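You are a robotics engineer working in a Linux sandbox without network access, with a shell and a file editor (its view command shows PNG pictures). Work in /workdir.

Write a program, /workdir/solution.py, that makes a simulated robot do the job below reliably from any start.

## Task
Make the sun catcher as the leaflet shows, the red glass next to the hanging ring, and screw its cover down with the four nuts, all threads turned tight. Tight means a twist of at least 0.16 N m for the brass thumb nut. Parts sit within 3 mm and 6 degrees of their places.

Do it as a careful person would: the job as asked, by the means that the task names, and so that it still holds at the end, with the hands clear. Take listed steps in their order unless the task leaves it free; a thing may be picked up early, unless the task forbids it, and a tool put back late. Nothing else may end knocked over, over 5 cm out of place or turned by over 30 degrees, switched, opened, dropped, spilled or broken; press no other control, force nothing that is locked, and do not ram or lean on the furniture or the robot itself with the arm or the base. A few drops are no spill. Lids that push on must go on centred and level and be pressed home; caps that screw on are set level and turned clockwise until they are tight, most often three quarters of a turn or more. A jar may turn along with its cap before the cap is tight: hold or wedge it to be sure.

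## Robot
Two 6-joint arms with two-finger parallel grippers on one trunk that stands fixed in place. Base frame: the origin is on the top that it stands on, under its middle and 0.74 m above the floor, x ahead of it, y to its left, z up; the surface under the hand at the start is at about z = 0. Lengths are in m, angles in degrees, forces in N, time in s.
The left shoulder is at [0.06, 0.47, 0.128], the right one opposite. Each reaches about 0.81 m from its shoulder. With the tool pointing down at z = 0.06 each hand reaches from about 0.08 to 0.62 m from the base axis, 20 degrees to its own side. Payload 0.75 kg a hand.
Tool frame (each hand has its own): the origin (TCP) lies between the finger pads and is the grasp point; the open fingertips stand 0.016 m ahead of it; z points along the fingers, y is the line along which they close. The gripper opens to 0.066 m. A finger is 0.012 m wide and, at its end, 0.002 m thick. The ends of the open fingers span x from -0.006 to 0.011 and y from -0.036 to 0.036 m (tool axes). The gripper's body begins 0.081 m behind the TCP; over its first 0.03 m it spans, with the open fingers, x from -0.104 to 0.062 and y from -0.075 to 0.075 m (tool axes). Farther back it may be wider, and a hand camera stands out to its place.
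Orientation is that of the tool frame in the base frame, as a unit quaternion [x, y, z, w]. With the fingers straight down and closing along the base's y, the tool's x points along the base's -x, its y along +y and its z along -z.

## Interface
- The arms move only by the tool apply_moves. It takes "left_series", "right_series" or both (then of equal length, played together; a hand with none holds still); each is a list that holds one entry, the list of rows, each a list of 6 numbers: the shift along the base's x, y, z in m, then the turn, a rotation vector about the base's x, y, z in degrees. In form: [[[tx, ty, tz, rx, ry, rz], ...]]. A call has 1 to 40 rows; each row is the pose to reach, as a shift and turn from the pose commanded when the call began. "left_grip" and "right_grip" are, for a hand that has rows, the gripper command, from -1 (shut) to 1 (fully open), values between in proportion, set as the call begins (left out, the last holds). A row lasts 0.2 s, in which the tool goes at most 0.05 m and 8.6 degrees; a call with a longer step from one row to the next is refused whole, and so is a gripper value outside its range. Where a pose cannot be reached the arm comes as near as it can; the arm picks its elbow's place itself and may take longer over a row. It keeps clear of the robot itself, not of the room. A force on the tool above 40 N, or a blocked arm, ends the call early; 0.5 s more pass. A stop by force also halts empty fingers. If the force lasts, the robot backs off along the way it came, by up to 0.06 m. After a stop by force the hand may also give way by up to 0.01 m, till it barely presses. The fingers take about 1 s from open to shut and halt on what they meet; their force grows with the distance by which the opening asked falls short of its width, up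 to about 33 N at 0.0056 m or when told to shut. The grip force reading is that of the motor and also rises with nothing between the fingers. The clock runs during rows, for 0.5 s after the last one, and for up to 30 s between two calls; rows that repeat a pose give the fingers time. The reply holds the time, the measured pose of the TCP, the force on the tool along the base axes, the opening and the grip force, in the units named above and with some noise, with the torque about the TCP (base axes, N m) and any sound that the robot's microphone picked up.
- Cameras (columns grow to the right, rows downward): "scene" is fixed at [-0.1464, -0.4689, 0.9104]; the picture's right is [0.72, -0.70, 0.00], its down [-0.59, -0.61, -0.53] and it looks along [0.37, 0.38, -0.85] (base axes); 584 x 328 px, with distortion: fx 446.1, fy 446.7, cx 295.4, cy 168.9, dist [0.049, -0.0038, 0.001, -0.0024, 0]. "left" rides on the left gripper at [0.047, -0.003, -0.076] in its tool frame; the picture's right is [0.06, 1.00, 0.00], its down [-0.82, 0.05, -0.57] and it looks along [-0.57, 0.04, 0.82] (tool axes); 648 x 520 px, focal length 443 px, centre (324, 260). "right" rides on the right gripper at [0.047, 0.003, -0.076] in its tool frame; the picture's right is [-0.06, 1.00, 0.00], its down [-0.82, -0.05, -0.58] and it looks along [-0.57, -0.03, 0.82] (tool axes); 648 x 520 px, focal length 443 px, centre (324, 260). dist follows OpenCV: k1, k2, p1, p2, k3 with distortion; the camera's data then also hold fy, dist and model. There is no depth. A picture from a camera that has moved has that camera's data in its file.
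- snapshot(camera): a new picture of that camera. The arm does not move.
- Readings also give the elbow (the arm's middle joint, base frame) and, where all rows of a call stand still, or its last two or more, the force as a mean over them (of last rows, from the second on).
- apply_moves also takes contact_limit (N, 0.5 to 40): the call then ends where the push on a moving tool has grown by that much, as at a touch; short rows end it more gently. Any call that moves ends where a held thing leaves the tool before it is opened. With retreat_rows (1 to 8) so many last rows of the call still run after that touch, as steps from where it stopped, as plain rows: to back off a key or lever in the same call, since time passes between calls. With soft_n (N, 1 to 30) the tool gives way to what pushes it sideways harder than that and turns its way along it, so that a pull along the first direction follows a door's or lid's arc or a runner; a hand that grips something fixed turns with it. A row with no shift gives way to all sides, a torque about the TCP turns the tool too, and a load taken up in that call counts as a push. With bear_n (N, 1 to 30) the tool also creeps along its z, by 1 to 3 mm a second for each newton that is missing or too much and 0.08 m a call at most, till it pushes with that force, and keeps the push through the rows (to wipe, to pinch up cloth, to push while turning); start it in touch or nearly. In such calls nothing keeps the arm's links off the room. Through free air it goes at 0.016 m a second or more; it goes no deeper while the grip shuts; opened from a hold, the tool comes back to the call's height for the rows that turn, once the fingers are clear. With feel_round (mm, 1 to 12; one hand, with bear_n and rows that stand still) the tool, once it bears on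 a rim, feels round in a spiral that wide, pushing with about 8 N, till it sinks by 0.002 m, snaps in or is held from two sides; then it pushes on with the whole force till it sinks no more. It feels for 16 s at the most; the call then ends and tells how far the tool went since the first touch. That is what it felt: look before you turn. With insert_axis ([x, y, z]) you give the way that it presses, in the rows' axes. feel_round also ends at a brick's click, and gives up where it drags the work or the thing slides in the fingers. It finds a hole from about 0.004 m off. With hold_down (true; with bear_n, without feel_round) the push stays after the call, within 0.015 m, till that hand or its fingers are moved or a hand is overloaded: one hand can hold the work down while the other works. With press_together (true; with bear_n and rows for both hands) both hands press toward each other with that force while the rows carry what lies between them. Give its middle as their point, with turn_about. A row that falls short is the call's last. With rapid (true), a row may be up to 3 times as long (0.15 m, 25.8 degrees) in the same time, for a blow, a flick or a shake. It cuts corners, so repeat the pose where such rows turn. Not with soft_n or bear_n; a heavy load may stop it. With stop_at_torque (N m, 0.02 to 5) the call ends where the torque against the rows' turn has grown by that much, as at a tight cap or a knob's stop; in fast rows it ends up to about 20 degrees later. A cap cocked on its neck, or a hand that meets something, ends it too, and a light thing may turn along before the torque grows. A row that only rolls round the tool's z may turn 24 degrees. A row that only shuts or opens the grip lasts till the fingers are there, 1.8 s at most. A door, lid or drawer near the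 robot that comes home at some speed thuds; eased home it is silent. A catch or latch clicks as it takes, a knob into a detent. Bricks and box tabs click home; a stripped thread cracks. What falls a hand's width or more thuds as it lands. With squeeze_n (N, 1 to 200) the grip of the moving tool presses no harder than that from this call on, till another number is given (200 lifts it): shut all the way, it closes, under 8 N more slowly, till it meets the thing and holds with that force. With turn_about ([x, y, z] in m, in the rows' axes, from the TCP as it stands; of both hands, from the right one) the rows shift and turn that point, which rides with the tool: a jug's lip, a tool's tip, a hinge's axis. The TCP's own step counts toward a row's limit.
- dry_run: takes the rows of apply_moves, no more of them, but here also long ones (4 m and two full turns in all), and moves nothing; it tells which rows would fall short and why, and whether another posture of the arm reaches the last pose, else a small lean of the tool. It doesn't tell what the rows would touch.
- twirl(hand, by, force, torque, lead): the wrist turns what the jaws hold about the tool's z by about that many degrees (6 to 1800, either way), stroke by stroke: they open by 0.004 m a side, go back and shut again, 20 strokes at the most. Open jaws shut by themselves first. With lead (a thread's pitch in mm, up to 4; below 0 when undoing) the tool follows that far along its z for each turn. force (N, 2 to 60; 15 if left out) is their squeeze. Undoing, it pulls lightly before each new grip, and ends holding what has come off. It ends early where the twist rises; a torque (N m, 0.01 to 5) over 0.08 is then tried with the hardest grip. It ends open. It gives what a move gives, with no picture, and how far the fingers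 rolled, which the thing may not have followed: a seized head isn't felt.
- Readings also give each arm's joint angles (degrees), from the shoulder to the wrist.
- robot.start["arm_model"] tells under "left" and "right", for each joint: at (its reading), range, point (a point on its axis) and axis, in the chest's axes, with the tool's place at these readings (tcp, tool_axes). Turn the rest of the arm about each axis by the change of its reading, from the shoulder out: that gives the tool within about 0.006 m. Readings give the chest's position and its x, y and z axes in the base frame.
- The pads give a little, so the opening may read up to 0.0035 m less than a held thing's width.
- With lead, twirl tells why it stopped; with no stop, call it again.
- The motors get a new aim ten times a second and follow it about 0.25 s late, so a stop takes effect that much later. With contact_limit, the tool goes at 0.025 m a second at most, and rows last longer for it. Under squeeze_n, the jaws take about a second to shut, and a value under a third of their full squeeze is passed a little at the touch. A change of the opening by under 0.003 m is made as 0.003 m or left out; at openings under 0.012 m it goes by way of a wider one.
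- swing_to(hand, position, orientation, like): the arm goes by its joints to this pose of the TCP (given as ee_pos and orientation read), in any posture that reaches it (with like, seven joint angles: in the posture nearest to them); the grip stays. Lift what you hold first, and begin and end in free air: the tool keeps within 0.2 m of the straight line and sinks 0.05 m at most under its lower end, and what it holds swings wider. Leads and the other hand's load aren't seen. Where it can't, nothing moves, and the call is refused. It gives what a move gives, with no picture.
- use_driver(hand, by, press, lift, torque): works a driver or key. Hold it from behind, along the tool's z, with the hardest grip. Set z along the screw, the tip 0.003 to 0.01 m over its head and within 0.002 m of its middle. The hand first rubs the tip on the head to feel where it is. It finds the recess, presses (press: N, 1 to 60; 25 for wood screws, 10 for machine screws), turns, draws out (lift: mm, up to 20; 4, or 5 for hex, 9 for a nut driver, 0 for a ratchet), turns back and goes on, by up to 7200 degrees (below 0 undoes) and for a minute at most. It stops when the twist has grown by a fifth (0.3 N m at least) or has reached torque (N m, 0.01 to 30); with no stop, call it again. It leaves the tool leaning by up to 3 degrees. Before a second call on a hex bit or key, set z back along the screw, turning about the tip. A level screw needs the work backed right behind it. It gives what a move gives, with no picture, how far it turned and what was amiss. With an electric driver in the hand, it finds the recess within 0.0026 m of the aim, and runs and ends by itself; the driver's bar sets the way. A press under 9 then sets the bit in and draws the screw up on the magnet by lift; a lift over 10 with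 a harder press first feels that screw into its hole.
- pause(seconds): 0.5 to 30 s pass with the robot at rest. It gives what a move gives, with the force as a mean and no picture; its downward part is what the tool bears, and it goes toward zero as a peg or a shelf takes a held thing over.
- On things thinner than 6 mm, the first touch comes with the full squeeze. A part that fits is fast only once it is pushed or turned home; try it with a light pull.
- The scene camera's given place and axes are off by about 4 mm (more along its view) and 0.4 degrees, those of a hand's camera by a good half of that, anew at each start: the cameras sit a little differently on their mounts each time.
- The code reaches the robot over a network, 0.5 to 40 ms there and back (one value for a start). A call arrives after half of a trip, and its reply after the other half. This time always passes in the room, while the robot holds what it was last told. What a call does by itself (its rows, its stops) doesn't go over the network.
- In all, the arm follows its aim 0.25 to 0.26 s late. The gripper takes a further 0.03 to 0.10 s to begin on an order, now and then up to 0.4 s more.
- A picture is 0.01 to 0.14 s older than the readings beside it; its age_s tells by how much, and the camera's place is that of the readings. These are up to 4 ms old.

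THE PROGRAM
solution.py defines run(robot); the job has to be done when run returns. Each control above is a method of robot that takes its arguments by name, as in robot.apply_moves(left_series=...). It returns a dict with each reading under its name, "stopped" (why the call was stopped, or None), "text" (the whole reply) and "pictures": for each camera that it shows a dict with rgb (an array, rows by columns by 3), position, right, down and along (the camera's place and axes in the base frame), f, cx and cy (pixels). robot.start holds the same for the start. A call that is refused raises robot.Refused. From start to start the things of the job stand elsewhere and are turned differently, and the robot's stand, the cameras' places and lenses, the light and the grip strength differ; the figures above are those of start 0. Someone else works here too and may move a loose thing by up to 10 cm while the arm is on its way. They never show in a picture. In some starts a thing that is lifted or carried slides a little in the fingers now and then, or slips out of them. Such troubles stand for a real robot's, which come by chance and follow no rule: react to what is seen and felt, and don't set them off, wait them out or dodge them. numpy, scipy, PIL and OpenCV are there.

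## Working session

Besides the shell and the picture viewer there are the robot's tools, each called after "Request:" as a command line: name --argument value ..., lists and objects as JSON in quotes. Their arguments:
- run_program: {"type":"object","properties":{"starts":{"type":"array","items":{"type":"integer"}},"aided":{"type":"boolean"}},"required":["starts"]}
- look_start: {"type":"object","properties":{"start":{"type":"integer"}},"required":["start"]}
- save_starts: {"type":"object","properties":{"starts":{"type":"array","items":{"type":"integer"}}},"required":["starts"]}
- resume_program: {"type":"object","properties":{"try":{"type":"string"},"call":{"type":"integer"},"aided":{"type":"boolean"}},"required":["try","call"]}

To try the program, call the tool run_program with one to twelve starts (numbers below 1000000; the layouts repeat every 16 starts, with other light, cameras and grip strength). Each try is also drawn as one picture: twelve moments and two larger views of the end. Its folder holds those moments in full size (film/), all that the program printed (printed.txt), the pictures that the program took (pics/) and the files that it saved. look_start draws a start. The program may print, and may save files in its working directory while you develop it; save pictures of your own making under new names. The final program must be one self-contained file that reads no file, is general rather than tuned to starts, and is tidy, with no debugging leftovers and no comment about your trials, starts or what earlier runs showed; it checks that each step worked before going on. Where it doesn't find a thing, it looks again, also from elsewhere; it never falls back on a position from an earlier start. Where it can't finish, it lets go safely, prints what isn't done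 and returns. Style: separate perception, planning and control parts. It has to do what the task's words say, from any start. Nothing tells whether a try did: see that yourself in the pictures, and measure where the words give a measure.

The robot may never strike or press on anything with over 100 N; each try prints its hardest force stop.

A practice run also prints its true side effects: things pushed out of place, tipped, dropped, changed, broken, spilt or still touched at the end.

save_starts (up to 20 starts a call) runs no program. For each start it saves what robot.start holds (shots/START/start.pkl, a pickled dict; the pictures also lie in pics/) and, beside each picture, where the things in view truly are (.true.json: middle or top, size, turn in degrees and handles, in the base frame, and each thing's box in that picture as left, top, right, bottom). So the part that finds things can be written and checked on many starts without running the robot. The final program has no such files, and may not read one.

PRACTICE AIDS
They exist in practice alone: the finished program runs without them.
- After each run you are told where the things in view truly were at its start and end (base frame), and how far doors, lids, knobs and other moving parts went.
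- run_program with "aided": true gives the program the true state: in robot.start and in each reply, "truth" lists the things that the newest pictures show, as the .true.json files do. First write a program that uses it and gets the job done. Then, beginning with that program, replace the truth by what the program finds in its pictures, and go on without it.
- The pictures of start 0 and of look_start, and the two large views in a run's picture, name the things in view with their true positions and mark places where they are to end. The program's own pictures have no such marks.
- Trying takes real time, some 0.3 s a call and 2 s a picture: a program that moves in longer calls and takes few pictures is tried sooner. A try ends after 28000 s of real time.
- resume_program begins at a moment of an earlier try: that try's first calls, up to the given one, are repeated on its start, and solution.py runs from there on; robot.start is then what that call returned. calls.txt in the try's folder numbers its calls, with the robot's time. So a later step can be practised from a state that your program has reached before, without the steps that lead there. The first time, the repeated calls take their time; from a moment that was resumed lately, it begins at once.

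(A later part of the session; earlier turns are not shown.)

```bash
cd /workdir && cat src/00_head.py src/10_geometry.py src/20_shapes.py
```

```text
"""Assemble the sun catcher: glass into the frame, cover over the studs, four nuts tight.

The file has five parts: geometry, the shapes of the parts, perception, planning and
control. The job at the end strings them together in the leaflet's order.
"""

import itertools
from dataclasses import dataclass, field
from functools import cached_property

import cv2
import numpy as np
from scipy.optimize import least_squares
from scipy.spatial.transform import Rotation

MM = 0.001
DEG = np.pi / 180


class Trouble(Exception):
    """A step did not work out."""


# ======================================================================
# Geometry
# ======================================================================

UP = np.array([0.0, 0.0, 1.0])


def unit(v):
    return np.asarray(v, float) / np.linalg.norm(v, axis=-1, keepdims=True)


def rotation(vector):
    return cv2.Rodrigues(np.asarray(vector, float))[0]


def rotation_vector(matrix):
    return Rotation.from_matrix(matrix[:3, :3]).as_rotvec()


def rotation_toward(axis):
    """The least turn that brings the z axis to this direction."""
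    axis = unit(axis)
    normal = np.array([-axis[1], axis[0], 0.0])
    return rotation(normal * np.arctan2(np.linalg.norm(normal), axis[2]) / max(np.linalg.norm(normal), 1e-12))


def pose(position=(0.0, 0.0, 0.0), turn=(0.0, 0.0, 0.0)):
    """A 4 x 4 pose from a position and a rotation (matrix or vector)."""
    turn = np.asarray(turn, float)
    result = np.eye(4)
    result[:3, :3] = turn if turn.ndim == 2 else rotation(turn)
    result[:3, 3] = position
    return result


def level_pose(position, yaw):
    return pose(position, (0.0, 0.0, yaw))


def inverse(t):
    return pose(-t[:3, :3].T @ t[:3, 3], t[:3, :3].T)


def apply(t, points):
    return np.asarray(points) @ t[:3, :3].T + t[:3, 3]


def shifted(t, shift):
    return pose(t[:3, 3] + shift, t[:3, :3])


def nudged(t, step):
    """The pose shifted by step[:3] and turned about its own origin by step[3:]."""
    return pose(t[:3, 3] + step[:3], rotation(step[3:]) @ t[:3, :3])


def difference(target, start):
    """The step for which nudged(start, step) is target."""
    return np.r_[target[:3, 3] - start[:3, 3], rotation_vector(target[:3, :3] @ start[:3, :3].T)]


def yaw_of(t):
    return np.arctan2(t[1, 0] - t[0, 1], t[0, 0] + t[1, 1])


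def tilt_of(t):
    return np.arccos(np.clip(t[2, 2], -1.0, 1.0))


def wrap(angle, period=2 * np.pi):
    return (angle + period / 2) % period - period / 2


def heading(angle):
    return np.array([np.cos(angle), np.sin(angle), 0.0])


def flat_distance(a, b):
    return float(np.hypot(a[0] - b[0], a[1] - b[1]))


def circle(radius, count, z=0.0, phase=0.0):
    angles = phase + np.arange(count) * 2 * np.pi / count
    return np.c_[radius * np.cos(angles), radius * np.sin(angles), np.full(count, z)]


def hand_pose(position, yaw, pitch=0.0):
    """Fingers down, the camera looking toward yaw; a pitch above 0 steepens its view."""
    down = np.diag([-1.0, 1.0, -1.0])
    return pose(position, rotation((0, 0, yaw)) @ rotation((0, pitch, 0)) @ down)


class Kinematics:
    """The nominal chain of one arm."""

    JOINTS = [0, 1, 3, 4, 5, 6]
    MARGIN = np.radians([6.0, 4.0, 7.0, 6.0, 4.0, 6.0])

    def __init__(self, start, side):
        model, chest = start["arm_model"][side], np.array(start["chest position"])
        self.home = np.radians(model["at"])[self.JOINTS]
        self.points = np.array(model["point"])[self.JOINTS] + chest
        self.axes = unit(np.array(model["axis"])[self.JOINTS])
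        self.limits = np.radians(model["range"])[self.JOINTS]
        tool_axes = Rotation.from_matrix(np.array(model["tool_axes"]).T).as_matrix()
        self.tool = pose(np.array(model["tcp"]) + chest, tool_axes)
        self.shoulder = self.points[1]

    def chain(self, q):
        """The tool's pose, and each joint's axis and a point on it."""
        turn, shift = np.eye(3), np.zeros(3)
        axes, points = np.empty((6, 3)), np.empty((6, 3))
        for i, angle in enumerate(q - self.home):
            axes[i], points[i] = turn @ self.axes[i], turn @ self.points[i] + shift
            turn = turn @ rotation(self.axes[i] * angle)
            shift = points[i] - turn @ self.points[i]
        return pose(shift, turn) @ self.tool, axes, points

    def forward(self, q):
        return self.chain(q)[0]

    def jacobian(self, q):
        tool, axes, points = self.chain(q)
        return tool, np.vstack([np.cross(axes, tool[:3, 3] - points).T, axes.T])

    def levers(self, q):
        """How far out the wrist hangs from the shoulder and from the elbow."""
        _, axes, points = self.chain(q)
        result = np.zeros(6)
        for i in (1, 2):
            result[i] = np.cross(points[4] - points[i], -UP) @ axes[i]
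        return result

    def solve(self, target, seed):
        """The joints near seed that give target, or None. Limits are not checked."""
        q = np.array(seed, float)
        for _ in range(60):
            tool, jacobian = self.jacobian(q)
            error = difference(target, tool)
            if np.abs(error).max() < 2e-6:
                return q
            step = np.linalg.solve(jacobian.T @ jacobian + 1e-6 * np.eye(6), jacobian.T @ error)
            q += step * min(1.0, 0.4 / np.abs(step).max())
        return None

    def seed(self, target):
        """A rough elbow-up posture for a downward target."""
        q = self.home.copy()
        now, wanted = self.tool[:3, 3] - self.shoulder, target[:3, 3] - self.shoulder
        swing = wrap(np.arctan2(wanted[1], wanted[0]) - np.arctan2(now[1], now[0]))
        q[0] += swing * np.sign(self.axes[0, 2])
        roll = wrap(rotation_vector(target[:3, :3] @ self.forward(q)[:3, :3].T)[2])
        q[5] = wrap(q[5] + roll * np.sign(self.axes[5, 2]))
        return q

    def between(self, first, last, share):
        """A posture on the way: round the shoulder and about the wrist by the joints, else in a straight line."""
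        middle = first + share * (last - first)
        ends = [self.forward(np.r_[middle[0], q[1:5], middle[5]]) for q in (first, last)]
        q = self.solve(nudged(ends[0], share * difference(ends[1], ends[0])), middle)
        return middle if q is None else q

    def allowed(self, q):
        return bool(np.all((q > self.limits[:, 0] + self.MARGIN) & (q < self.limits[:, 1] - self.MARGIN)))
# ======================================================================
# The shapes and colours of the parts
# ======================================================================

FULL_OPENING = 0.066
FINGER_TIP = 16 * MM  # ahead of the TCP
PAD_MIDDLE = 3 * MM  # along the tool's x

PLATE_RADIUS = 95 * MM
FRAME_TOP = 12 * MM
POCKET_FLOOR = 3 * MM
STUD_CIRCLE, STUD_RADIUS, STUD_TOP = 83 * MM, 3 * MM, 40 * MM
RING_CIRCLE, RING_RADIUS = 105 * MM, 11 * MM
COVER_THICKNESS, COVER_STORED_TOP, COVER_HOLE_RADIUS = 6 * MM, 26 * MM, 3.75 * MM
GLASS_HEIGHT, GLASS_BEVEL, GLASS_BEVEL_HEIGHT = 18 * MM, 1.2 * MM, 1.8 * MM
WEDGE_INNER, WEDGE_OUTER, SUN_APOTHEM = 34 * MM, 69 * MM, 21 * MM
WEDGE_MIDDLE = (WEDGE_INNER + WEDGE_OUTER) / 2
NUT_RADIUS, NUT_HEIGHT, NUT_BORE, NUT_BEVEL = 11 * MM, 13 * MM, 4.3 * MM, 0.7 * MM
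LEAFLET_WIDTH, LEAFLET_DEPTH, LEAFLET_HEIGHT = 0.42, 0.193, 0.265
EIGHTH = np.pi / 4


def ramp(x):
    return np.clip(x + 0.5, 0.0, 1.0)


@dataclass(frozen=True)
class Paint:
    """A range of hues (degrees) and of saturations."""

    hues: tuple
    saturations: tuple
    darkest: float = 0.12
    shaded_walls: bool = False

    def likeness(self, hsv):
        middle, half = np.mean(self.hues), np.ptp(self.hues) / 2
        hue = ramp((half - np.abs(wrap(hsv[..., 0] - middle, 360))) / (2 + 0.2 * half))
        saturation = ramp((hsv[..., 1] - self.saturations[0]) / 0.1) * ramp((self.saturations[1] - hsv[..., 1]) / 0.08)
        return hue * saturation * ramp((hsv[..., 2] - self.darkest) / 0.06)


PAINTS = {
    "red": Paint((-14, 10), (0.5, 1.1)),
    "orange": Paint((11, 25), (0.72, 1.1), 0.3),
    "amber": Paint((34, 54), (0.65, 1.1), 0.3),
    "green": Paint((90, 135), (0.42, 1.1)),
    "blue": Paint((208, 245), (0.45, 1.1)),
    "brass": Paint((29, 56), (0.55, 1.1)),
    "wood": Paint((17, 34), (0.5, 0.92), shaded_walls=True),
}


def octagon(apothem, z=0.0, phase=0.0):
    return circle(apothem / np.cos(EIGHTH / 2), 8, z, phase)


def trapezoid(inner, outer, half_spoke, z=0.0):
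    """One eighth of the ring between two radii, along x, less half a spoke on either side."""
    near, far = np.array([inner, outer]) * np.tan(EIGHTH / 2) - half_spoke / np.cos(EIGHTH / 2)
    return np.array([[inner, -near, z], [outer, -far, z], [outer, far, z], [inner, near, z]])


def sides(polygon):
    return np.stack([polygon, np.roll(polygon, -1, axis=0)], axis=1)


def outside_by(polygon, points):
    """Roughly how far points lie outside a convex, anticlockwise polygon, seen from above."""
    normals = unit(np.cross(np.roll(polygon, -1, axis=0) - polygon, UP))
    return (points @ normals.T - (polygon * normals).sum(axis=1)).max(axis=-1)


class Plate:
    """The top face of a fretted disc. Its x axis runs along a spoke.

    Windows 0 to 7 go round from that spoke and window 8 is in the middle. Glass stands
    out of those that are filled.
    """

    paint = PAINTS["wood"]
    area = np.pi * PLATE_RADIUS ** 2

    def __init__(self, apothem, inner, outer, half_spoke, filled=()):
        window = trapezoid(inner, outer, half_spoke)
        self.windows = [apply(level_pose((0, 0, 0), (k + 0.5) * EIGHTH), window) for k in range(8)] + [octagon(apothem)]
        self.filled = [self.windows[k] for k in filled]
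        self.rim = circle(PLATE_RADIUS, 120)
        self.corners = self.rim[::5] - COVER_THICKNESS * UP
        whole = np.concatenate([sides(w[::-1]) for w in self.windows])
        cuts = np.linspace(whole[:, 0], whole[:, 1], 7, axis=1)
        self.all_edges = np.concatenate([sides(self.rim), np.stack([cuts[:, :-1], cuts[:, 1:]], axis=2).reshape(-1, 2, 3)])

    def edges(self, eye):
        """The edges to look for from eye, each with the part on its left."""
        middles = self.all_edges.mean(axis=1)
        sight = middles + (eye - middles) / max(eye[2], 0.03) * np.array([5 * MM, 9 * MM])[:, None, None]
        clear = np.ones(len(middles), bool)
        for window in self.filled:
            clear &= (outside_by(window, sight) > 0.8 * MM).all(axis=0)
        return self.all_edges[clear]


class Solid:
    """A prism with a bevel round its top, and its origin in its middle.

    rings are its outline at the foot, below the bevel and on top; hole is that of a bore.
    turns are guesses at its yaw, one of which is near whichever way it lies.
    """

    def __init__(self, paint, rings, turns, hole=np.empty((0, 3))):
        self.paint, self.corners, self.turns = paint, np.concatenate(rings), turns
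        self.creases = np.concatenate([sides(ring) for ring in rings[1:]])
        below = np.concatenate(rings[:-1])
        self.facing = unit(np.cross(self.creases[:, 1] - self.creases[:, 0], self.creases[:, 0] - below))
        self.drop = np.linalg.norm(np.cross(unit(self.creases[:, 1] - self.creases[:, 0]), self.creases[:, 0] - below), axis=1)
        self.hole = sides(hole[::-1])
        self.height = np.ptp(self.corners[:, 2])
        moments = cv2.moments((rings[0][:, :2] / MM).astype(np.float32))
        self.area = moments["m00"] * MM ** 2
        self.centroid = np.array([moments["m10"], moments["m01"], 0.0]) / moments["m00"] * MM

    def silhouette(self, eye):
        rays = (self.corners - eye) @ rotation_toward(eye)
        hull = cv2.convexHull((rays[:, :2] / -rays[:, 2:] * 1000).astype(np.float32), returnPoints=False)
        return sides(self.corners[hull.ravel()])

    def edges(self, eye):
        """The silhouette, and each crease that has a face wide enough to see below it."""
        if eye[2] < self.height:
            return self.silhouette(eye)
        sight = eye - self.creases[:, 0]
        width = self.drop * (self.facing * sight).sum(axis=1) / (sight ** 2).sum(axis=1)
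        return np.concatenate([self.silhouette(eye), self.creases[width > 0.008], self.hole])


def glass(colour, sunk=0.0):
    """The sun or a wedge, less its sunk foot. The x axis runs square to two parallel faces, outward for a wedge."""
    top = GLASS_HEIGHT / 2
    rings = []
    for z, inset in ((sunk - top, 0.0), (top - GLASS_BEVEL_HEIGHT, 0.0), (top, GLASS_BEVEL)):
        if colour == "amber":
            rings.append(octagon(SUN_APOTHEM - inset, z, EIGHTH / 2))
        else:
            rings.append(trapezoid(WEDGE_INNER + inset, WEDGE_OUTER - inset, 6 * MM + inset, z) - [WEDGE_MIDDLE, 0, 0])
    return Solid(PAINTS[colour], rings, np.radians(np.arange(0, 45 if colour == "amber" else 360, 15)))


def nut():
    top = NUT_HEIGHT / 2
    rings = [circle(NUT_RADIUS, 32, -top), circle(NUT_RADIUS, 32, top - NUT_BEVEL), circle(NUT_RADIUS - NUT_BEVEL, 32, top)]
    return Solid(PAINTS["brass"], rings, [0.0], circle(NUT_BORE, 16, top))


def frame_with(filled):
    return Plate(21.6 * MM, 33.4 * MM, 69.6 * MM, 5.4 * MM, filled)


FRAME = frame_with(())
COVER = Plate(18.6 * MM, 36.4 * MM, 66.6 * MM, 8.4 * MM)
COLOURS = ("amber", "red", "orange", "green", "blue")
SOLIDS = {colour: glass(colour) for colour in COLOURS} | {"brass": nut()}
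SEATED = {colour: glass(colour, FRAME_TOP - POCKET_FLOOR) for colour in COLOURS} | {"brass": nut()}


def finger_corners(opening, side):
    """Corners of one finger's hull in the tool frame; side is 1 or -1."""
    corners = np.array([[9, 0, 16], [9, 2, 16], [-2, 0, 16], [-2, 2, 16],
                        [20, 6, -40], [20, 27, -40], [-22.5, 6, -40], [-22.5, 27, -40]]) * MM
    return (corners + [0, opening / 2, 0]) * [1, side, 1]


@dataclass(frozen=True)
class Slot:
    """Where a part belongs on the frame: the number of its window, or of its stud."""

    kind: str
    number: int = 0

    def __str__(self):
        return {"amber": "the sun", "cover": "the cover", "brass": f"the nut on stud {self.number + 1}"}.get(
            self.kind, f"the {self.kind} glass in pocket {self.number + 1}")

    @property
    def places(self):
        """The part's right poses in the axes of the frame's top, whose x points to the ring."""
        glass_top = POCKET_FLOOR + GLASS_HEIGHT - FRAME_TOP
        if self.kind == "cover":
            return [level_pose((glass_top + COVER_THICKNESS) * UP, 2 * k * EIGHTH) for k in range(4)]
        if self.kind == "brass":
            stud = heading((2 * self.number + 1) * EIGHTH) * STUD_CIRCLE
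            return [level_pose(stud + (glass_top + COVER_THICKNESS + NUT_HEIGHT / 2) * UP, k * 15 * DEG) for k in range(24)]
        middle = (glass_top - GLASS_HEIGHT / 2) * UP
        if self.kind == "amber":
            return [level_pose(middle, (k + 0.5) * EIGHTH) for k in range(8)]
        angle = (self.number + 0.5) * EIGHTH
        return [level_pose(middle + heading(angle) * WEDGE_MIDDLE, angle)]


GLASS_SLOTS = [Slot("amber", 8), Slot("red", 0), Slot("red", 7), Slot("orange", 1), Slot("orange", 6),
               Slot("blue", 3), Slot("blue", 4), Slot("green", 2), Slot("green", 5)]
COVER_SLOT = Slot("cover")
NUT_SLOTS = [Slot("brass", k) for k in (0, 2, 1, 3)]
```

```bash
cd /workdir && cat src/30_perception.py
```

```text
# ======================================================================
# Perception: the hand cameras and what they show
# ======================================================================


def picture_pose(picture):
    axes = np.c_[picture["right"], picture["down"], picture["along"]]
    return pose(picture["position"], Rotation.from_matrix(axes).as_matrix())


def to_hsv(rgb):
    return cv2.cvtColor(np.clip(rgb, 0, 255).astype(np.float32) / 255, cv2.COLOR_RGB2HSV)


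def sample(image, pixels, interpolation=cv2.INTER_LINEAR, outside=0):
    grid = np.asarray(pixels, np.float32).reshape(-1, pixels.shape[-2], 2)
    values = cv2.remap(image, grid, None, interpolation, borderMode=cv2.BORDER_CONSTANT, borderValue=outside)
    return values.reshape(pixels.shape[:-1] + image.shape[2:])


class Calibration:
    """An arm's true tool and camera poses for its joint readings.

    The values are six joint offsets, the give of shoulder and elbow under the arm's
    weight, and the camera's shift and turn on its mount.
    """

    MOUNTS = {"left": (0.047, -0.0028, -0.0757), "right": (0.047, 0.0028, -0.0757)}
    SPREAD = np.r_[[3 * DEG] * 6, [1 * DEG] * 2, [5 * MM] * 3, [1.5 * DEG] * 3]
    NOISE = np.r_[[0.3 * MM] * 3, [0.08 * DEG] * 3]

    def __init__(self, kin, picture, side):
        self.kin = kin
        camera = picture_pose(picture)
        self.mount = pose(self.MOUNTS[side], (inverse(kin.tool) @ camera)[:3, :3])
        self.bias = camera[:3, 3] - (kin.tool @ self.mount)[:3, 3]
        self.values = np.zeros(14)
        self.fitted = False

    def errors(self, q, values=None):
        values = self.values if values is None else values
        return values[:6] + np.r_[0, values[6:8], 0, 0, 0] * self.kin.levers(q)

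    def tool(self, q, values=None):
        return self.kin.forward(q + self.errors(q, values))

    def lens(self, values=None):
        values = self.values if values is None else values
        return nudged(self.mount, values[8:14])

    def joints_of_picture(self, picture, seed):
        q = self.kin.solve(shifted(picture_pose(picture), -self.bias) @ inverse(self.mount), seed)
        return seed if q is None else q

    def posture(self, target, near):
        """The joint readings at which the tool truly is at target, or None."""
        close = np.abs(difference(target, self.kin.forward(near))) < [0.08] * 3 + [0.6] * 3
        q = self.kin.solve(target, near if close.all() else self.kin.seed(target))
        if q is None:
            return None
        q[5] = wrap(q[5])
        q -= self.errors(q - self.errors(q))
        return q if self.kin.allowed(q) else None

    def fit(self, sightings):
        """Fit the values to (joints, the frame's pose in the camera) pairs; return the frame and the misses."""
        first = self.tool(sightings[0][0]) @ self.lens() @ sightings[0][1]

        def frame(x):
            return level_pose((x[14], x[15], FRAME_TOP), x[16])

        def misses(x):
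            rows = []
            for q, seen in sightings:
                camera = frame(x) @ inverse(seen)
                step = difference(self.tool(q, x), camera @ inverse(self.lens(x)))
                rows.append(step / self.NOISE)
            return np.array(rows)

        start = np.r_[self.values, first[:2, 3], yaw_of(first)]
        scale = np.r_[self.SPREAD, 0.01, 0.01, 0.05]
        x = least_squares(lambda x: np.r_[misses(x).ravel(), x[:14] / self.SPREAD], start,
                          x_scale=scale, loss="soft_l1", f_scale=2.0).x
        self.values, self.fitted = x[:14], True
        return frame(x), np.linalg.norm(misses(x), axis=1)


def link(models, frames):
    """Turn the arms' first joints until both put the frame in one place; return it, or None if they cannot."""

    def turned(turns):
        feet = [pose(model.kin.points[0]) for model in models]
        return [foot @ pose(turn=model.kin.axes[0] * turn) @ inverse(foot) @ frame
                for model, foot, frame, turn in zip(models, feet, frames, turns)]

    def misses(turns):
        return np.r_[difference(*turned(turns))[[0, 1, 5]] / [MM, MM, 0.3 * DEG], turns / (2 * DEG)]

    result = least_squares(misses, np.zeros(2))
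    if np.linalg.norm(result.fun) > 7:
        return None
    for model, turn in zip(models, result.x):
        model.values[0] += turn
    return turned(result.x)[0]


class View:
    """One picture of a hand camera."""

    def __init__(self, picture, model, q, opening):
        self.rgb = picture["rgb"].astype(np.float32)
        self.focal, self.centre = picture["f"], np.array([picture["cx"], picture["cy"]])
        self.model, self.q, self.opening = model, q, opening
        self.update()

    def update(self):
        """Take up the arm's newest calibration."""
        self.tool = self.model.tool(self.q)
        self.camera = self.tool @ self.model.lens()
        self.to_camera = inverse(self.camera)
        self.eye = self.camera[:3, 3]
        self.fingers = np.zeros(self.rgb.shape[:2], np.uint8)
        for side in (-1, 1):
            self.fill(self.fingers, apply(self.tool, finger_corners(self.opening, side)), 5 if self.model.fitted else 25)

    @cached_property
    def hsv(self):
        return to_hsv(cv2.GaussianBlur(self.rgb, (0, 0), 1.0))

    def project(self, points):
        seen = apply(self.to_camera, points)
        return seen[..., :2] / np.maximum(seen[..., 2:], 0.01) * self.focal + self.centre

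    def rays(self, pixels):
        flat = (np.asarray(pixels, float) - self.centre) / self.focal
        return unit(np.concatenate([flat, np.ones_like(flat[..., :1])], axis=-1)) @ self.camera[:3, :3].T

    def on_level(self, pixels, z):
        rays = self.rays(pixels)
        return self.eye + rays * (z - self.eye[2]) / np.minimum(rays[..., 2:], -0.05)

    def fill(self, mask, corners, margin):
        hull = cv2.convexHull(np.clip(self.project(corners), -3000, 3000).round().astype(np.int32))
        cv2.fillConvexPoly(mask, hull, 1)
        cv2.polylines(mask, [hull], True, 1, 2 * margin)

    def hidden(self, occluders=()):
        """The mask of what the fingers and these convex things cover."""
        mask = self.fingers.copy()
        for corners in occluders:
            self.fill(mask, corners, 3)
        return mask

    def outline(self, edges_from, place, spacing=4.0):
        """Points on a shape's edges in its own axes, their pixels and outward normals."""
        edges = edges_from(apply(inverse(place), self.eye))
        ends = self.project(apply(place, edges))
        runs = ends[:, 1] - ends[:, 0]
        lengths = np.linalg.norm(runs, axis=1) + 1e-9
        totals = np.cumsum(np.minimum(lengths, 400))
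        marks = np.arange(spacing / 2, totals[-1], spacing)
        index = np.searchsorted(totals, marks)
        share = 1 - (totals[index] - marks) / np.minimum(lengths, 400)[index]
        points = edges[index, 0] + share[:, None] * (edges[index, 1] - edges[index, 0])
        normals = (runs / lengths[:, None])[index][:, ::-1] * [-1, 1]
        return points, self.project(apply(place, points)), normals

    def find_edges(self, paint, pixels, normals, reach, hidden):
        """Along each normal, where the paint ends (nan where it is not seen to)."""
        offsets = np.arange(-reach - 3, reach + 3.01, 0.5)
        line = pixels[:, None] + normals[:, None] * offsets[:, None]
        along = normals[:, None, ::-1] * [1, -1]
        profile = sum(sample(self.rgb, line + k * along, cv2.INTER_CUBIC) for k in (-1.3, 0, 1.3)) / 3
        hsv = to_hsv(profile)
        likeness = paint.likeness(hsv)
        if paint.shaded_walls:
            likeness *= hsv[..., 2] / 0.5
        clear = sample(hidden, line, cv2.INTER_NEAREST, 1) == 0
        step = np.linalg.norm(profile[:, 8:-4] - profile[:, 4:-8], axis=2)
        fall = likeness[:, :-12] - likeness[:, 12:]
        peak = (step >= np.roll(step, 1, axis=1)) & (step >= np.roll(step, -1, axis=1))
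        peak &= clear[:, :-12] & clear[:, 12:] & (step > 9) & (fall > -0.3)
        peak[:, [0, -1]] = False
        offsets = offsets[6:-6]
        evidence = np.sqrt(step) * (0.3 + np.maximum(fall, 0)) * peak / (1 + 1.5 * (offsets / reach) ** 2)
        rows, best = np.arange(len(pixels)), np.clip(evidence.argmax(axis=1), 1, len(offsets) - 2)
        before, at, after = (step[rows, best + k] for k in (-1, 0, 1))
        found = offsets[best] + 0.25 * (before - after) / np.minimum(before - 2 * at + after, -1e-3)
        return np.where(evidence[rows, best] > 0, found, np.nan)


@dataclass
class Fit:
    """A pose, its covariance in its own axes, and how much of the outline is in sight and was found."""

    place: np.ndarray
    covariance: np.ndarray
    in_sight: float
    support: float
    count: int

    @property
    def position(self):
        return self.place[:3, 3]


def own_step(place, step):
    return place @ pose(step[:3], step[3:])


def fit_pose(shape, views, guess, spread, reaches, occluders=(), prior=None):
    """Fit a pose to the shape's edges in the views. spread is the prior's, in the shape's own axes."""
    prior = guess if prior is None else prior
    masks = [view.hidden(occluders) for view in views]
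    place, slips = guess, np.zeros((len(views), 3))
    size = 6 + slips.size
    stiffness = np.r_[1 / np.asarray(spread) ** 2, np.full(slips.size, 1 / (0.4 * MM if len(views) > 1 else 1e-6) ** 2)]
    for reach in reaches:
        marks, total, visible = [], 0, 0
        for view, mask, slip in zip(views, masks, slips):
            points, pixels, normals = view.outline(shape.edges, shifted(place, slip), 4.0 if reach < 6 else 7.0)
            free = sample(mask, pixels[None], cv2.INTER_NEAREST, 1)[0] == 0
            total, visible = total + len(points), visible + free.sum()
            points, pixels, normals = points[free], pixels[free], normals[free]
            offsets = view.find_edges(shape.paint, pixels, normals, reach, mask) if free.any() else np.empty(0)
            found = np.isfinite(offsets)
            marks.append((points[found], (pixels + normals * offsets[:, None])[found], normals[found]))
        for _ in range(3):
            away = inverse(prior) @ place
            matrix = np.diag(stiffness)
            gradient = stiffness * np.r_[away[:3, 3], rotation_vector(away), slips.ravel()]
            inliers = 0
            for i, (view, (points, targets, normals)) in enumerate(zip(views, marks)):
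                to_camera = view.to_camera @ shifted(place, slips[i])
                seen = apply(to_camera, points)
                flat = seen[:, :2] / seen[:, 2:]
                misses = ((flat * view.focal + view.centre - targets) * normals).sum(axis=1)
                pull = np.c_[normals, -(normals * flat).sum(axis=1)] * view.focal / seen[:, 2:]
                own = pull @ to_camera[:3, :3]
                jacobian = np.zeros((len(points), size))
                jacobian[:, :6] = np.c_[own, np.cross(points, own)]
                jacobian[:, 6 + 3 * i:9 + 3 * i] = pull @ view.to_camera[:3, :3]
                noise = max(0.6, reach / 4)
                weights = 1 / (noise ** 2 + misses ** 2)
                matrix += jacobian.T @ (jacobian * weights[:, None])
                gradient += jacobian.T @ (weights * misses)
                inliers += (np.abs(misses) < 1.0).sum()
            step = -np.linalg.solve(matrix, gradient)
            place, slips = own_step(place, step[:6]), slips + step[6:].reshape(-1, 3)
    return Fit(place, np.linalg.inv(matrix)[:6, :6], visible / max(total, 1), inliers / max(visible, 1), int(inliers))


def refit(shape, views, guess, spread, starts, occluders=()):
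    """The best of several fits, begun at these steps away from the guess."""
    fits = [fit_pose(shape, views, guess, spread, (5, 3, 2), occluders)]
    fits += [fit_pose(shape, views, own_step(guess, step), spread, (11, 7, 4, 3, 2), occluders, guess) for step in starts]
    return max(fits, key=lambda fit: fit.count)


def around(*steps):
    """No step, and each of these (millimetres and degrees) either way."""
    steps = np.array(steps) * np.repeat([MM, DEG], 3)
    return np.concatenate([np.zeros((1, 6)), steps, -steps])


def top_view(view, image, middle, half, cell, z):
    """The image as seen from straight above, with rows along y and columns along x; 0 where hidden."""
    steps = np.arange(-half, half + 1) * cell
    x, y = np.meshgrid(middle[0] + steps, middle[1] + steps)
    pixels = view.project(np.stack([x, y, np.full_like(x, z)], axis=-1))
    return sample(image * (1 - view.fingers), pixels)


def locate_plate(plate, view, near, z, half_range):
    """Rough poses of a plate within half_range of near, the best first. Their yaw holds to an eighth turn."""
    cell, size = 2.5 * MM, 44
    half = size + int(half_range / cell)
    wood = top_view(view, 2 * plate.paint.likeness(view.hsv).astype(np.float32) - 1, near, half, cell, z)
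    found = []
    for scale, yaw in itertools.product((0.92, 1.0, 1.08), np.arange(10) * EIGHTH / 10):
        template = np.zeros((2 * size + 1,) * 2, np.float32)
        for polygon, value in [(plate.rim * 1.07, -1), (plate.rim, 1)] + [(w, -1) for w in plate.windows]:
            corners = apply(level_pose((0, 0, 0), yaw), polygon)[:, :2] * scale / cell + size
            cv2.fillPoly(template, [np.round(corners * 16).astype(np.int32)], value, shift=4)
        _, score, _, cell_at = cv2.minMaxLoc(cv2.matchTemplate(wood, template, cv2.TM_CCORR) / np.abs(template).sum())
        middle = np.r_[near[:2] + (np.array(cell_at) + size - half) * cell, z]
        found.append((score, level_pose(view.eye + (middle - view.eye) / scale, yaw)))
    return [place for score, place in sorted(found, key=lambda f: -f[0])[:3] if score > 0.15]


FREE = np.r_[[20 * MM] * 3, [8 * DEG] * 3]
LEVEL = np.r_[20 * MM, 20 * MM, 0.5 * MM, 0.2 * DEG, 0.2 * DEG, 10 * DEG]


def find_plate(plate, view, near, z, half_range, occluders=()):
    """The plate's pose from one view, or None."""
    fits = [fit_pose(plate, [view], guess, FREE, (14, 9, 5, 3, 2), occluders)
            for guess in locate_plate(plate, view, np.asarray(near, float), z, half_range)]
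    best = max(fits, key=lambda fit: fit.count, default=None)
    return best if best and best.support > 0.5 and best.count > 100 else None


@dataclass
class Blob:
    """A patch of one paint. size is its area over that of the part; doubt runs from 0 to about 1."""

    pixel: np.ndarray
    position: np.ndarray
    size: float
    doubt: float


def find_blobs(view, solid, z=0.012):
    mask = (solid.paint.likeness(view.hsv) > 0.5).astype(np.uint8) * (1 - view.fingers)
    mask = cv2.morphologyEx(cv2.morphologyEx(mask, cv2.MORPH_OPEN, np.ones((3, 3))), cv2.MORPH_CLOSE, np.ones((5, 5)))
    rim = cv2.dilate(view.fingers, np.ones((5, 5)), borderValue=1)
    blobs = []
    for contour in cv2.findContours(mask, cv2.RETR_EXTERNAL, cv2.CHAIN_APPROX_NONE)[0]:
        hull = cv2.convexHull(contour)
        moments = cv2.moments(hull)
        if moments["m00"] < 60 or cv2.contourArea(contour) < 0.25 * moments["m00"]:
            continue
        pixel = np.array([moments["m10"], moments["m01"]]) / moments["m00"]
        position = view.on_level(pixel, z)
        seen = apply(view.to_camera, position)
        size = moments["m00"] * seen[2] ** 3 / np.linalg.norm(seen) / view.focal ** 2 / solid.area
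        cut = rim[contour[:, 0, 1], contour[:, 0, 0]].mean() > 0.08
        roundness = moments["m00"] / np.pi / cv2.minEnclosingCircle(hull)[1] ** 2
        slant = np.linalg.norm(seen) / (view.eye[2] - z)
        doubt = abs(np.log(size / 1.05)) + 0.3 * cut + 2 * max(0.0, 0.65 - roundness) + 0.3 * max(0.0, slant - 1.3)
        blobs.append(Blob(pixel, position, size, doubt))
    return blobs


def nearest_blob(view, solid, near, radius):
    blobs = [b for b in find_blobs(view, solid, near[2]) if 0.3 < b.size < 3.2 and flat_distance(b.position, near) < radius]
    return min(blobs, key=lambda b: flat_distance(b.position, near), default=None)


def crossing(views, pixels, z):
    """The point nearest to the pixels' rays, drawn a little toward the height z."""
    matrix, vector = 0.02 * np.outer(UP, UP), 0.02 * z * UP
    for view, pixel in zip(views, pixels):
        ray = view.rays(pixel)
        across = np.eye(3) - np.outer(ray, ray)
        matrix, vector = matrix + across, vector + across @ view.eye
    return np.linalg.solve(matrix, vector)


def contrast(solid, view, likeness, place):
    """How much better the paint fits just inside the outline than just outside."""
    _, pixels, normals = view.outline(solid.silhouette, place, 10.0)
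    inside, outside = sample(likeness, np.stack([pixels - 3 * normals, pixels + 3 * normals]))
    return float(np.mean(inside - outside))


LYING = np.r_[[10 * MM] * 3, 15 * DEG, 15 * DEG, 30 * DEG]
TILTS = [np.zeros(3)] + [heading(k * np.pi / 3) * 22 * DEG for k in range(6)]


def find_solid(solid, views, near, radius, occluders=()):
    """The pose of a loose part that lies within radius of near, or None."""
    sightings = [(view, blob) for view in views if (blob := nearest_blob(view, solid, near, radius))]
    if not sightings:
        return None
    views = [view for view, _ in sightings]
    middle = crossing(views, [blob.pixel for _, blob in sightings], near[2])
    maps = [cv2.GaussianBlur(solid.paint.likeness(view.hsv).astype(np.float32), (0, 0), 3) for view in views]
    guesses = [pose(middle, rotation(tilt) @ rotation(yaw * UP)) @ pose(-solid.centroid) for yaw in solid.turns for tilt in TILTS]
    guesses.sort(key=lambda g: -sum(contrast(solid, view, likeness, g) for view, likeness in zip(views, maps)))
    fits = [fit_pose(solid, views, guess, LYING, (12, 8, 5, 3, 2), occluders) for guess in guesses[:6]]
    return max(fits, key=lambda fit: fit.count)


def ring_evidence(view, frame):
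    """For each of the eight spokes, how much a brass ring shows at its end."""
    likeness = PAINTS["brass"].likeness(view.hsv).astype(np.float32)
    evidence = np.zeros(8)
    for k in range(8):
        middle = heading(k * EIGHTH) * RING_CIRCLE
        band, eye = (view.project(apply(frame, middle + circle(r, 24, -3 * MM)))[None] for r in (9.3 * MM, 5 * MM))
        free = sample(view.fingers, band, cv2.INTER_NEAREST, 1) == 0
        evidence[k] = np.mean(free * (sample(likeness, band) - sample(likeness, eye)))
    return evidence


def in_eighths(place, like):
    """A plate's pose, turned by whole eighths to the yaw nearest to that of like."""
    return place @ level_pose((0, 0, 0), np.round((yaw_of(like) - yaw_of(place)) / EIGHTH) * EIGHTH)


def hole_evidence(view, cover):
    """How much more the odd spokes of the cover look drilled than the even ones."""
    evidence = 0.0
    for k in range(8):
        middle = heading(k * EIGHTH) * STUD_CIRCLE
        pixels = np.stack([view.project(apply(cover, middle + circle(r * COVER_HOLE_RADIUS, 12))) for r in (0.5, 1.7)])
        if not sample(view.fingers, pixels, cv2.INTER_NEAREST, 1).any():
            hole, wood = sample(view.rgb, pixels)
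            evidence += np.linalg.norm(hole - wood.mean(axis=0), axis=1).mean() / np.linalg.norm(wood.mean(axis=0)) * (-1) ** (k + 1)
    return evidence


def rail_evidence(view, cover):
    """How much more the rails under the cover seem to run along its x axis than along its y axis."""
    evidence = np.zeros(8)
    for k in range(8):
        spots = heading((k + 0.5) * EIGHTH) * 50 * MM + circle(4 * MM, 8, -COVER_THICKNESS)
        pixels = view.project(apply(cover, spots))[None]
        colour = sample(view.hsv, pixels)[0]
        evidence[k] = np.nan if sample(view.fingers, pixels, cv2.INTER_NEAREST, 1).any() else np.mean(colour[:, 1] * colour[:, 2])
    across, along = evidence[[1, 2, 5, 6]], evidence[[0, 3, 4, 7]]
    return 0.0 if np.isnan(across).all() or np.isnan(along).all() else np.nanmean(across) - np.nanmean(along)


def paper_likeness(view):
    hue, saturation, value = np.moveaxis(view.hsv, -1, 0)
    greenish = ramp((60 - np.abs(hue - 140)) / 10) * ramp((saturation - 0.07) / 0.03)
    return (ramp((0.2 - saturation) / 0.06) * ramp((value - 0.42) / 0.1) * (1 - greenish)).astype(np.float32)


def locate_leaflet(views):
    """The middle of the leaflet's front foot, with x pointing into the leaflet, or None."""
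    middle, cell, half, size = np.array([0.5, 0.0]), 5 * MM, 100, 54
    paper = np.clip(sum(top_view(view, 2 * paper_likeness(view) - 1, middle, half, cell, 0.0) for view in views), -1, 1)
    end, found = LEAFLET_WIDTH / 2, []
    for yaw in np.radians(np.arange(-20, 21, 2.5)):
        template = np.zeros((2 * size + 1,) * 2, np.float32)
        for near, far, side, value in ((-0.02, 0.012, end + 0.05, -1), (0.0, 0.02, end, 1)):
            corners = apply(level_pose((0, 0, 0), yaw), [[near, -side, 0], [far, -side, 0], [far, side, 0], [near, side, 0]])
            cv2.fillPoly(template, [np.round((corners[:, :2] / cell + size) * 16).astype(np.int32)], value, shift=4)
        template[template < 0] *= (template > 0).sum() / (template < 0).sum()
        _, score, _, at = cv2.minMaxLoc(cv2.matchTemplate(paper, template, cv2.TM_CCORR) / np.abs(template).sum())
        found.append((score, level_pose(np.r_[middle + (np.array(at) + size - half) * cell, 0.0], yaw)))
    score, place = max(found, key=lambda f: f[0])
    return place if score > 0.3 else None


def shades(view, points):
    """The colour at these places without its brightness; nan where it is hidden."""
    pixels = view.project(points)[None]
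    rgb = sample(cv2.GaussianBlur(view.rgb, (0, 0), 2), pixels)[0] + 1
    hidden = (sample(view.fingers, pixels, cv2.INTER_NEAREST, 1)[0] > 0) | (rgb.max(axis=1) < 45)
    return np.where(hidden[:, None], np.nan, rgb / rgb.sum(axis=1, keepdims=True))
```

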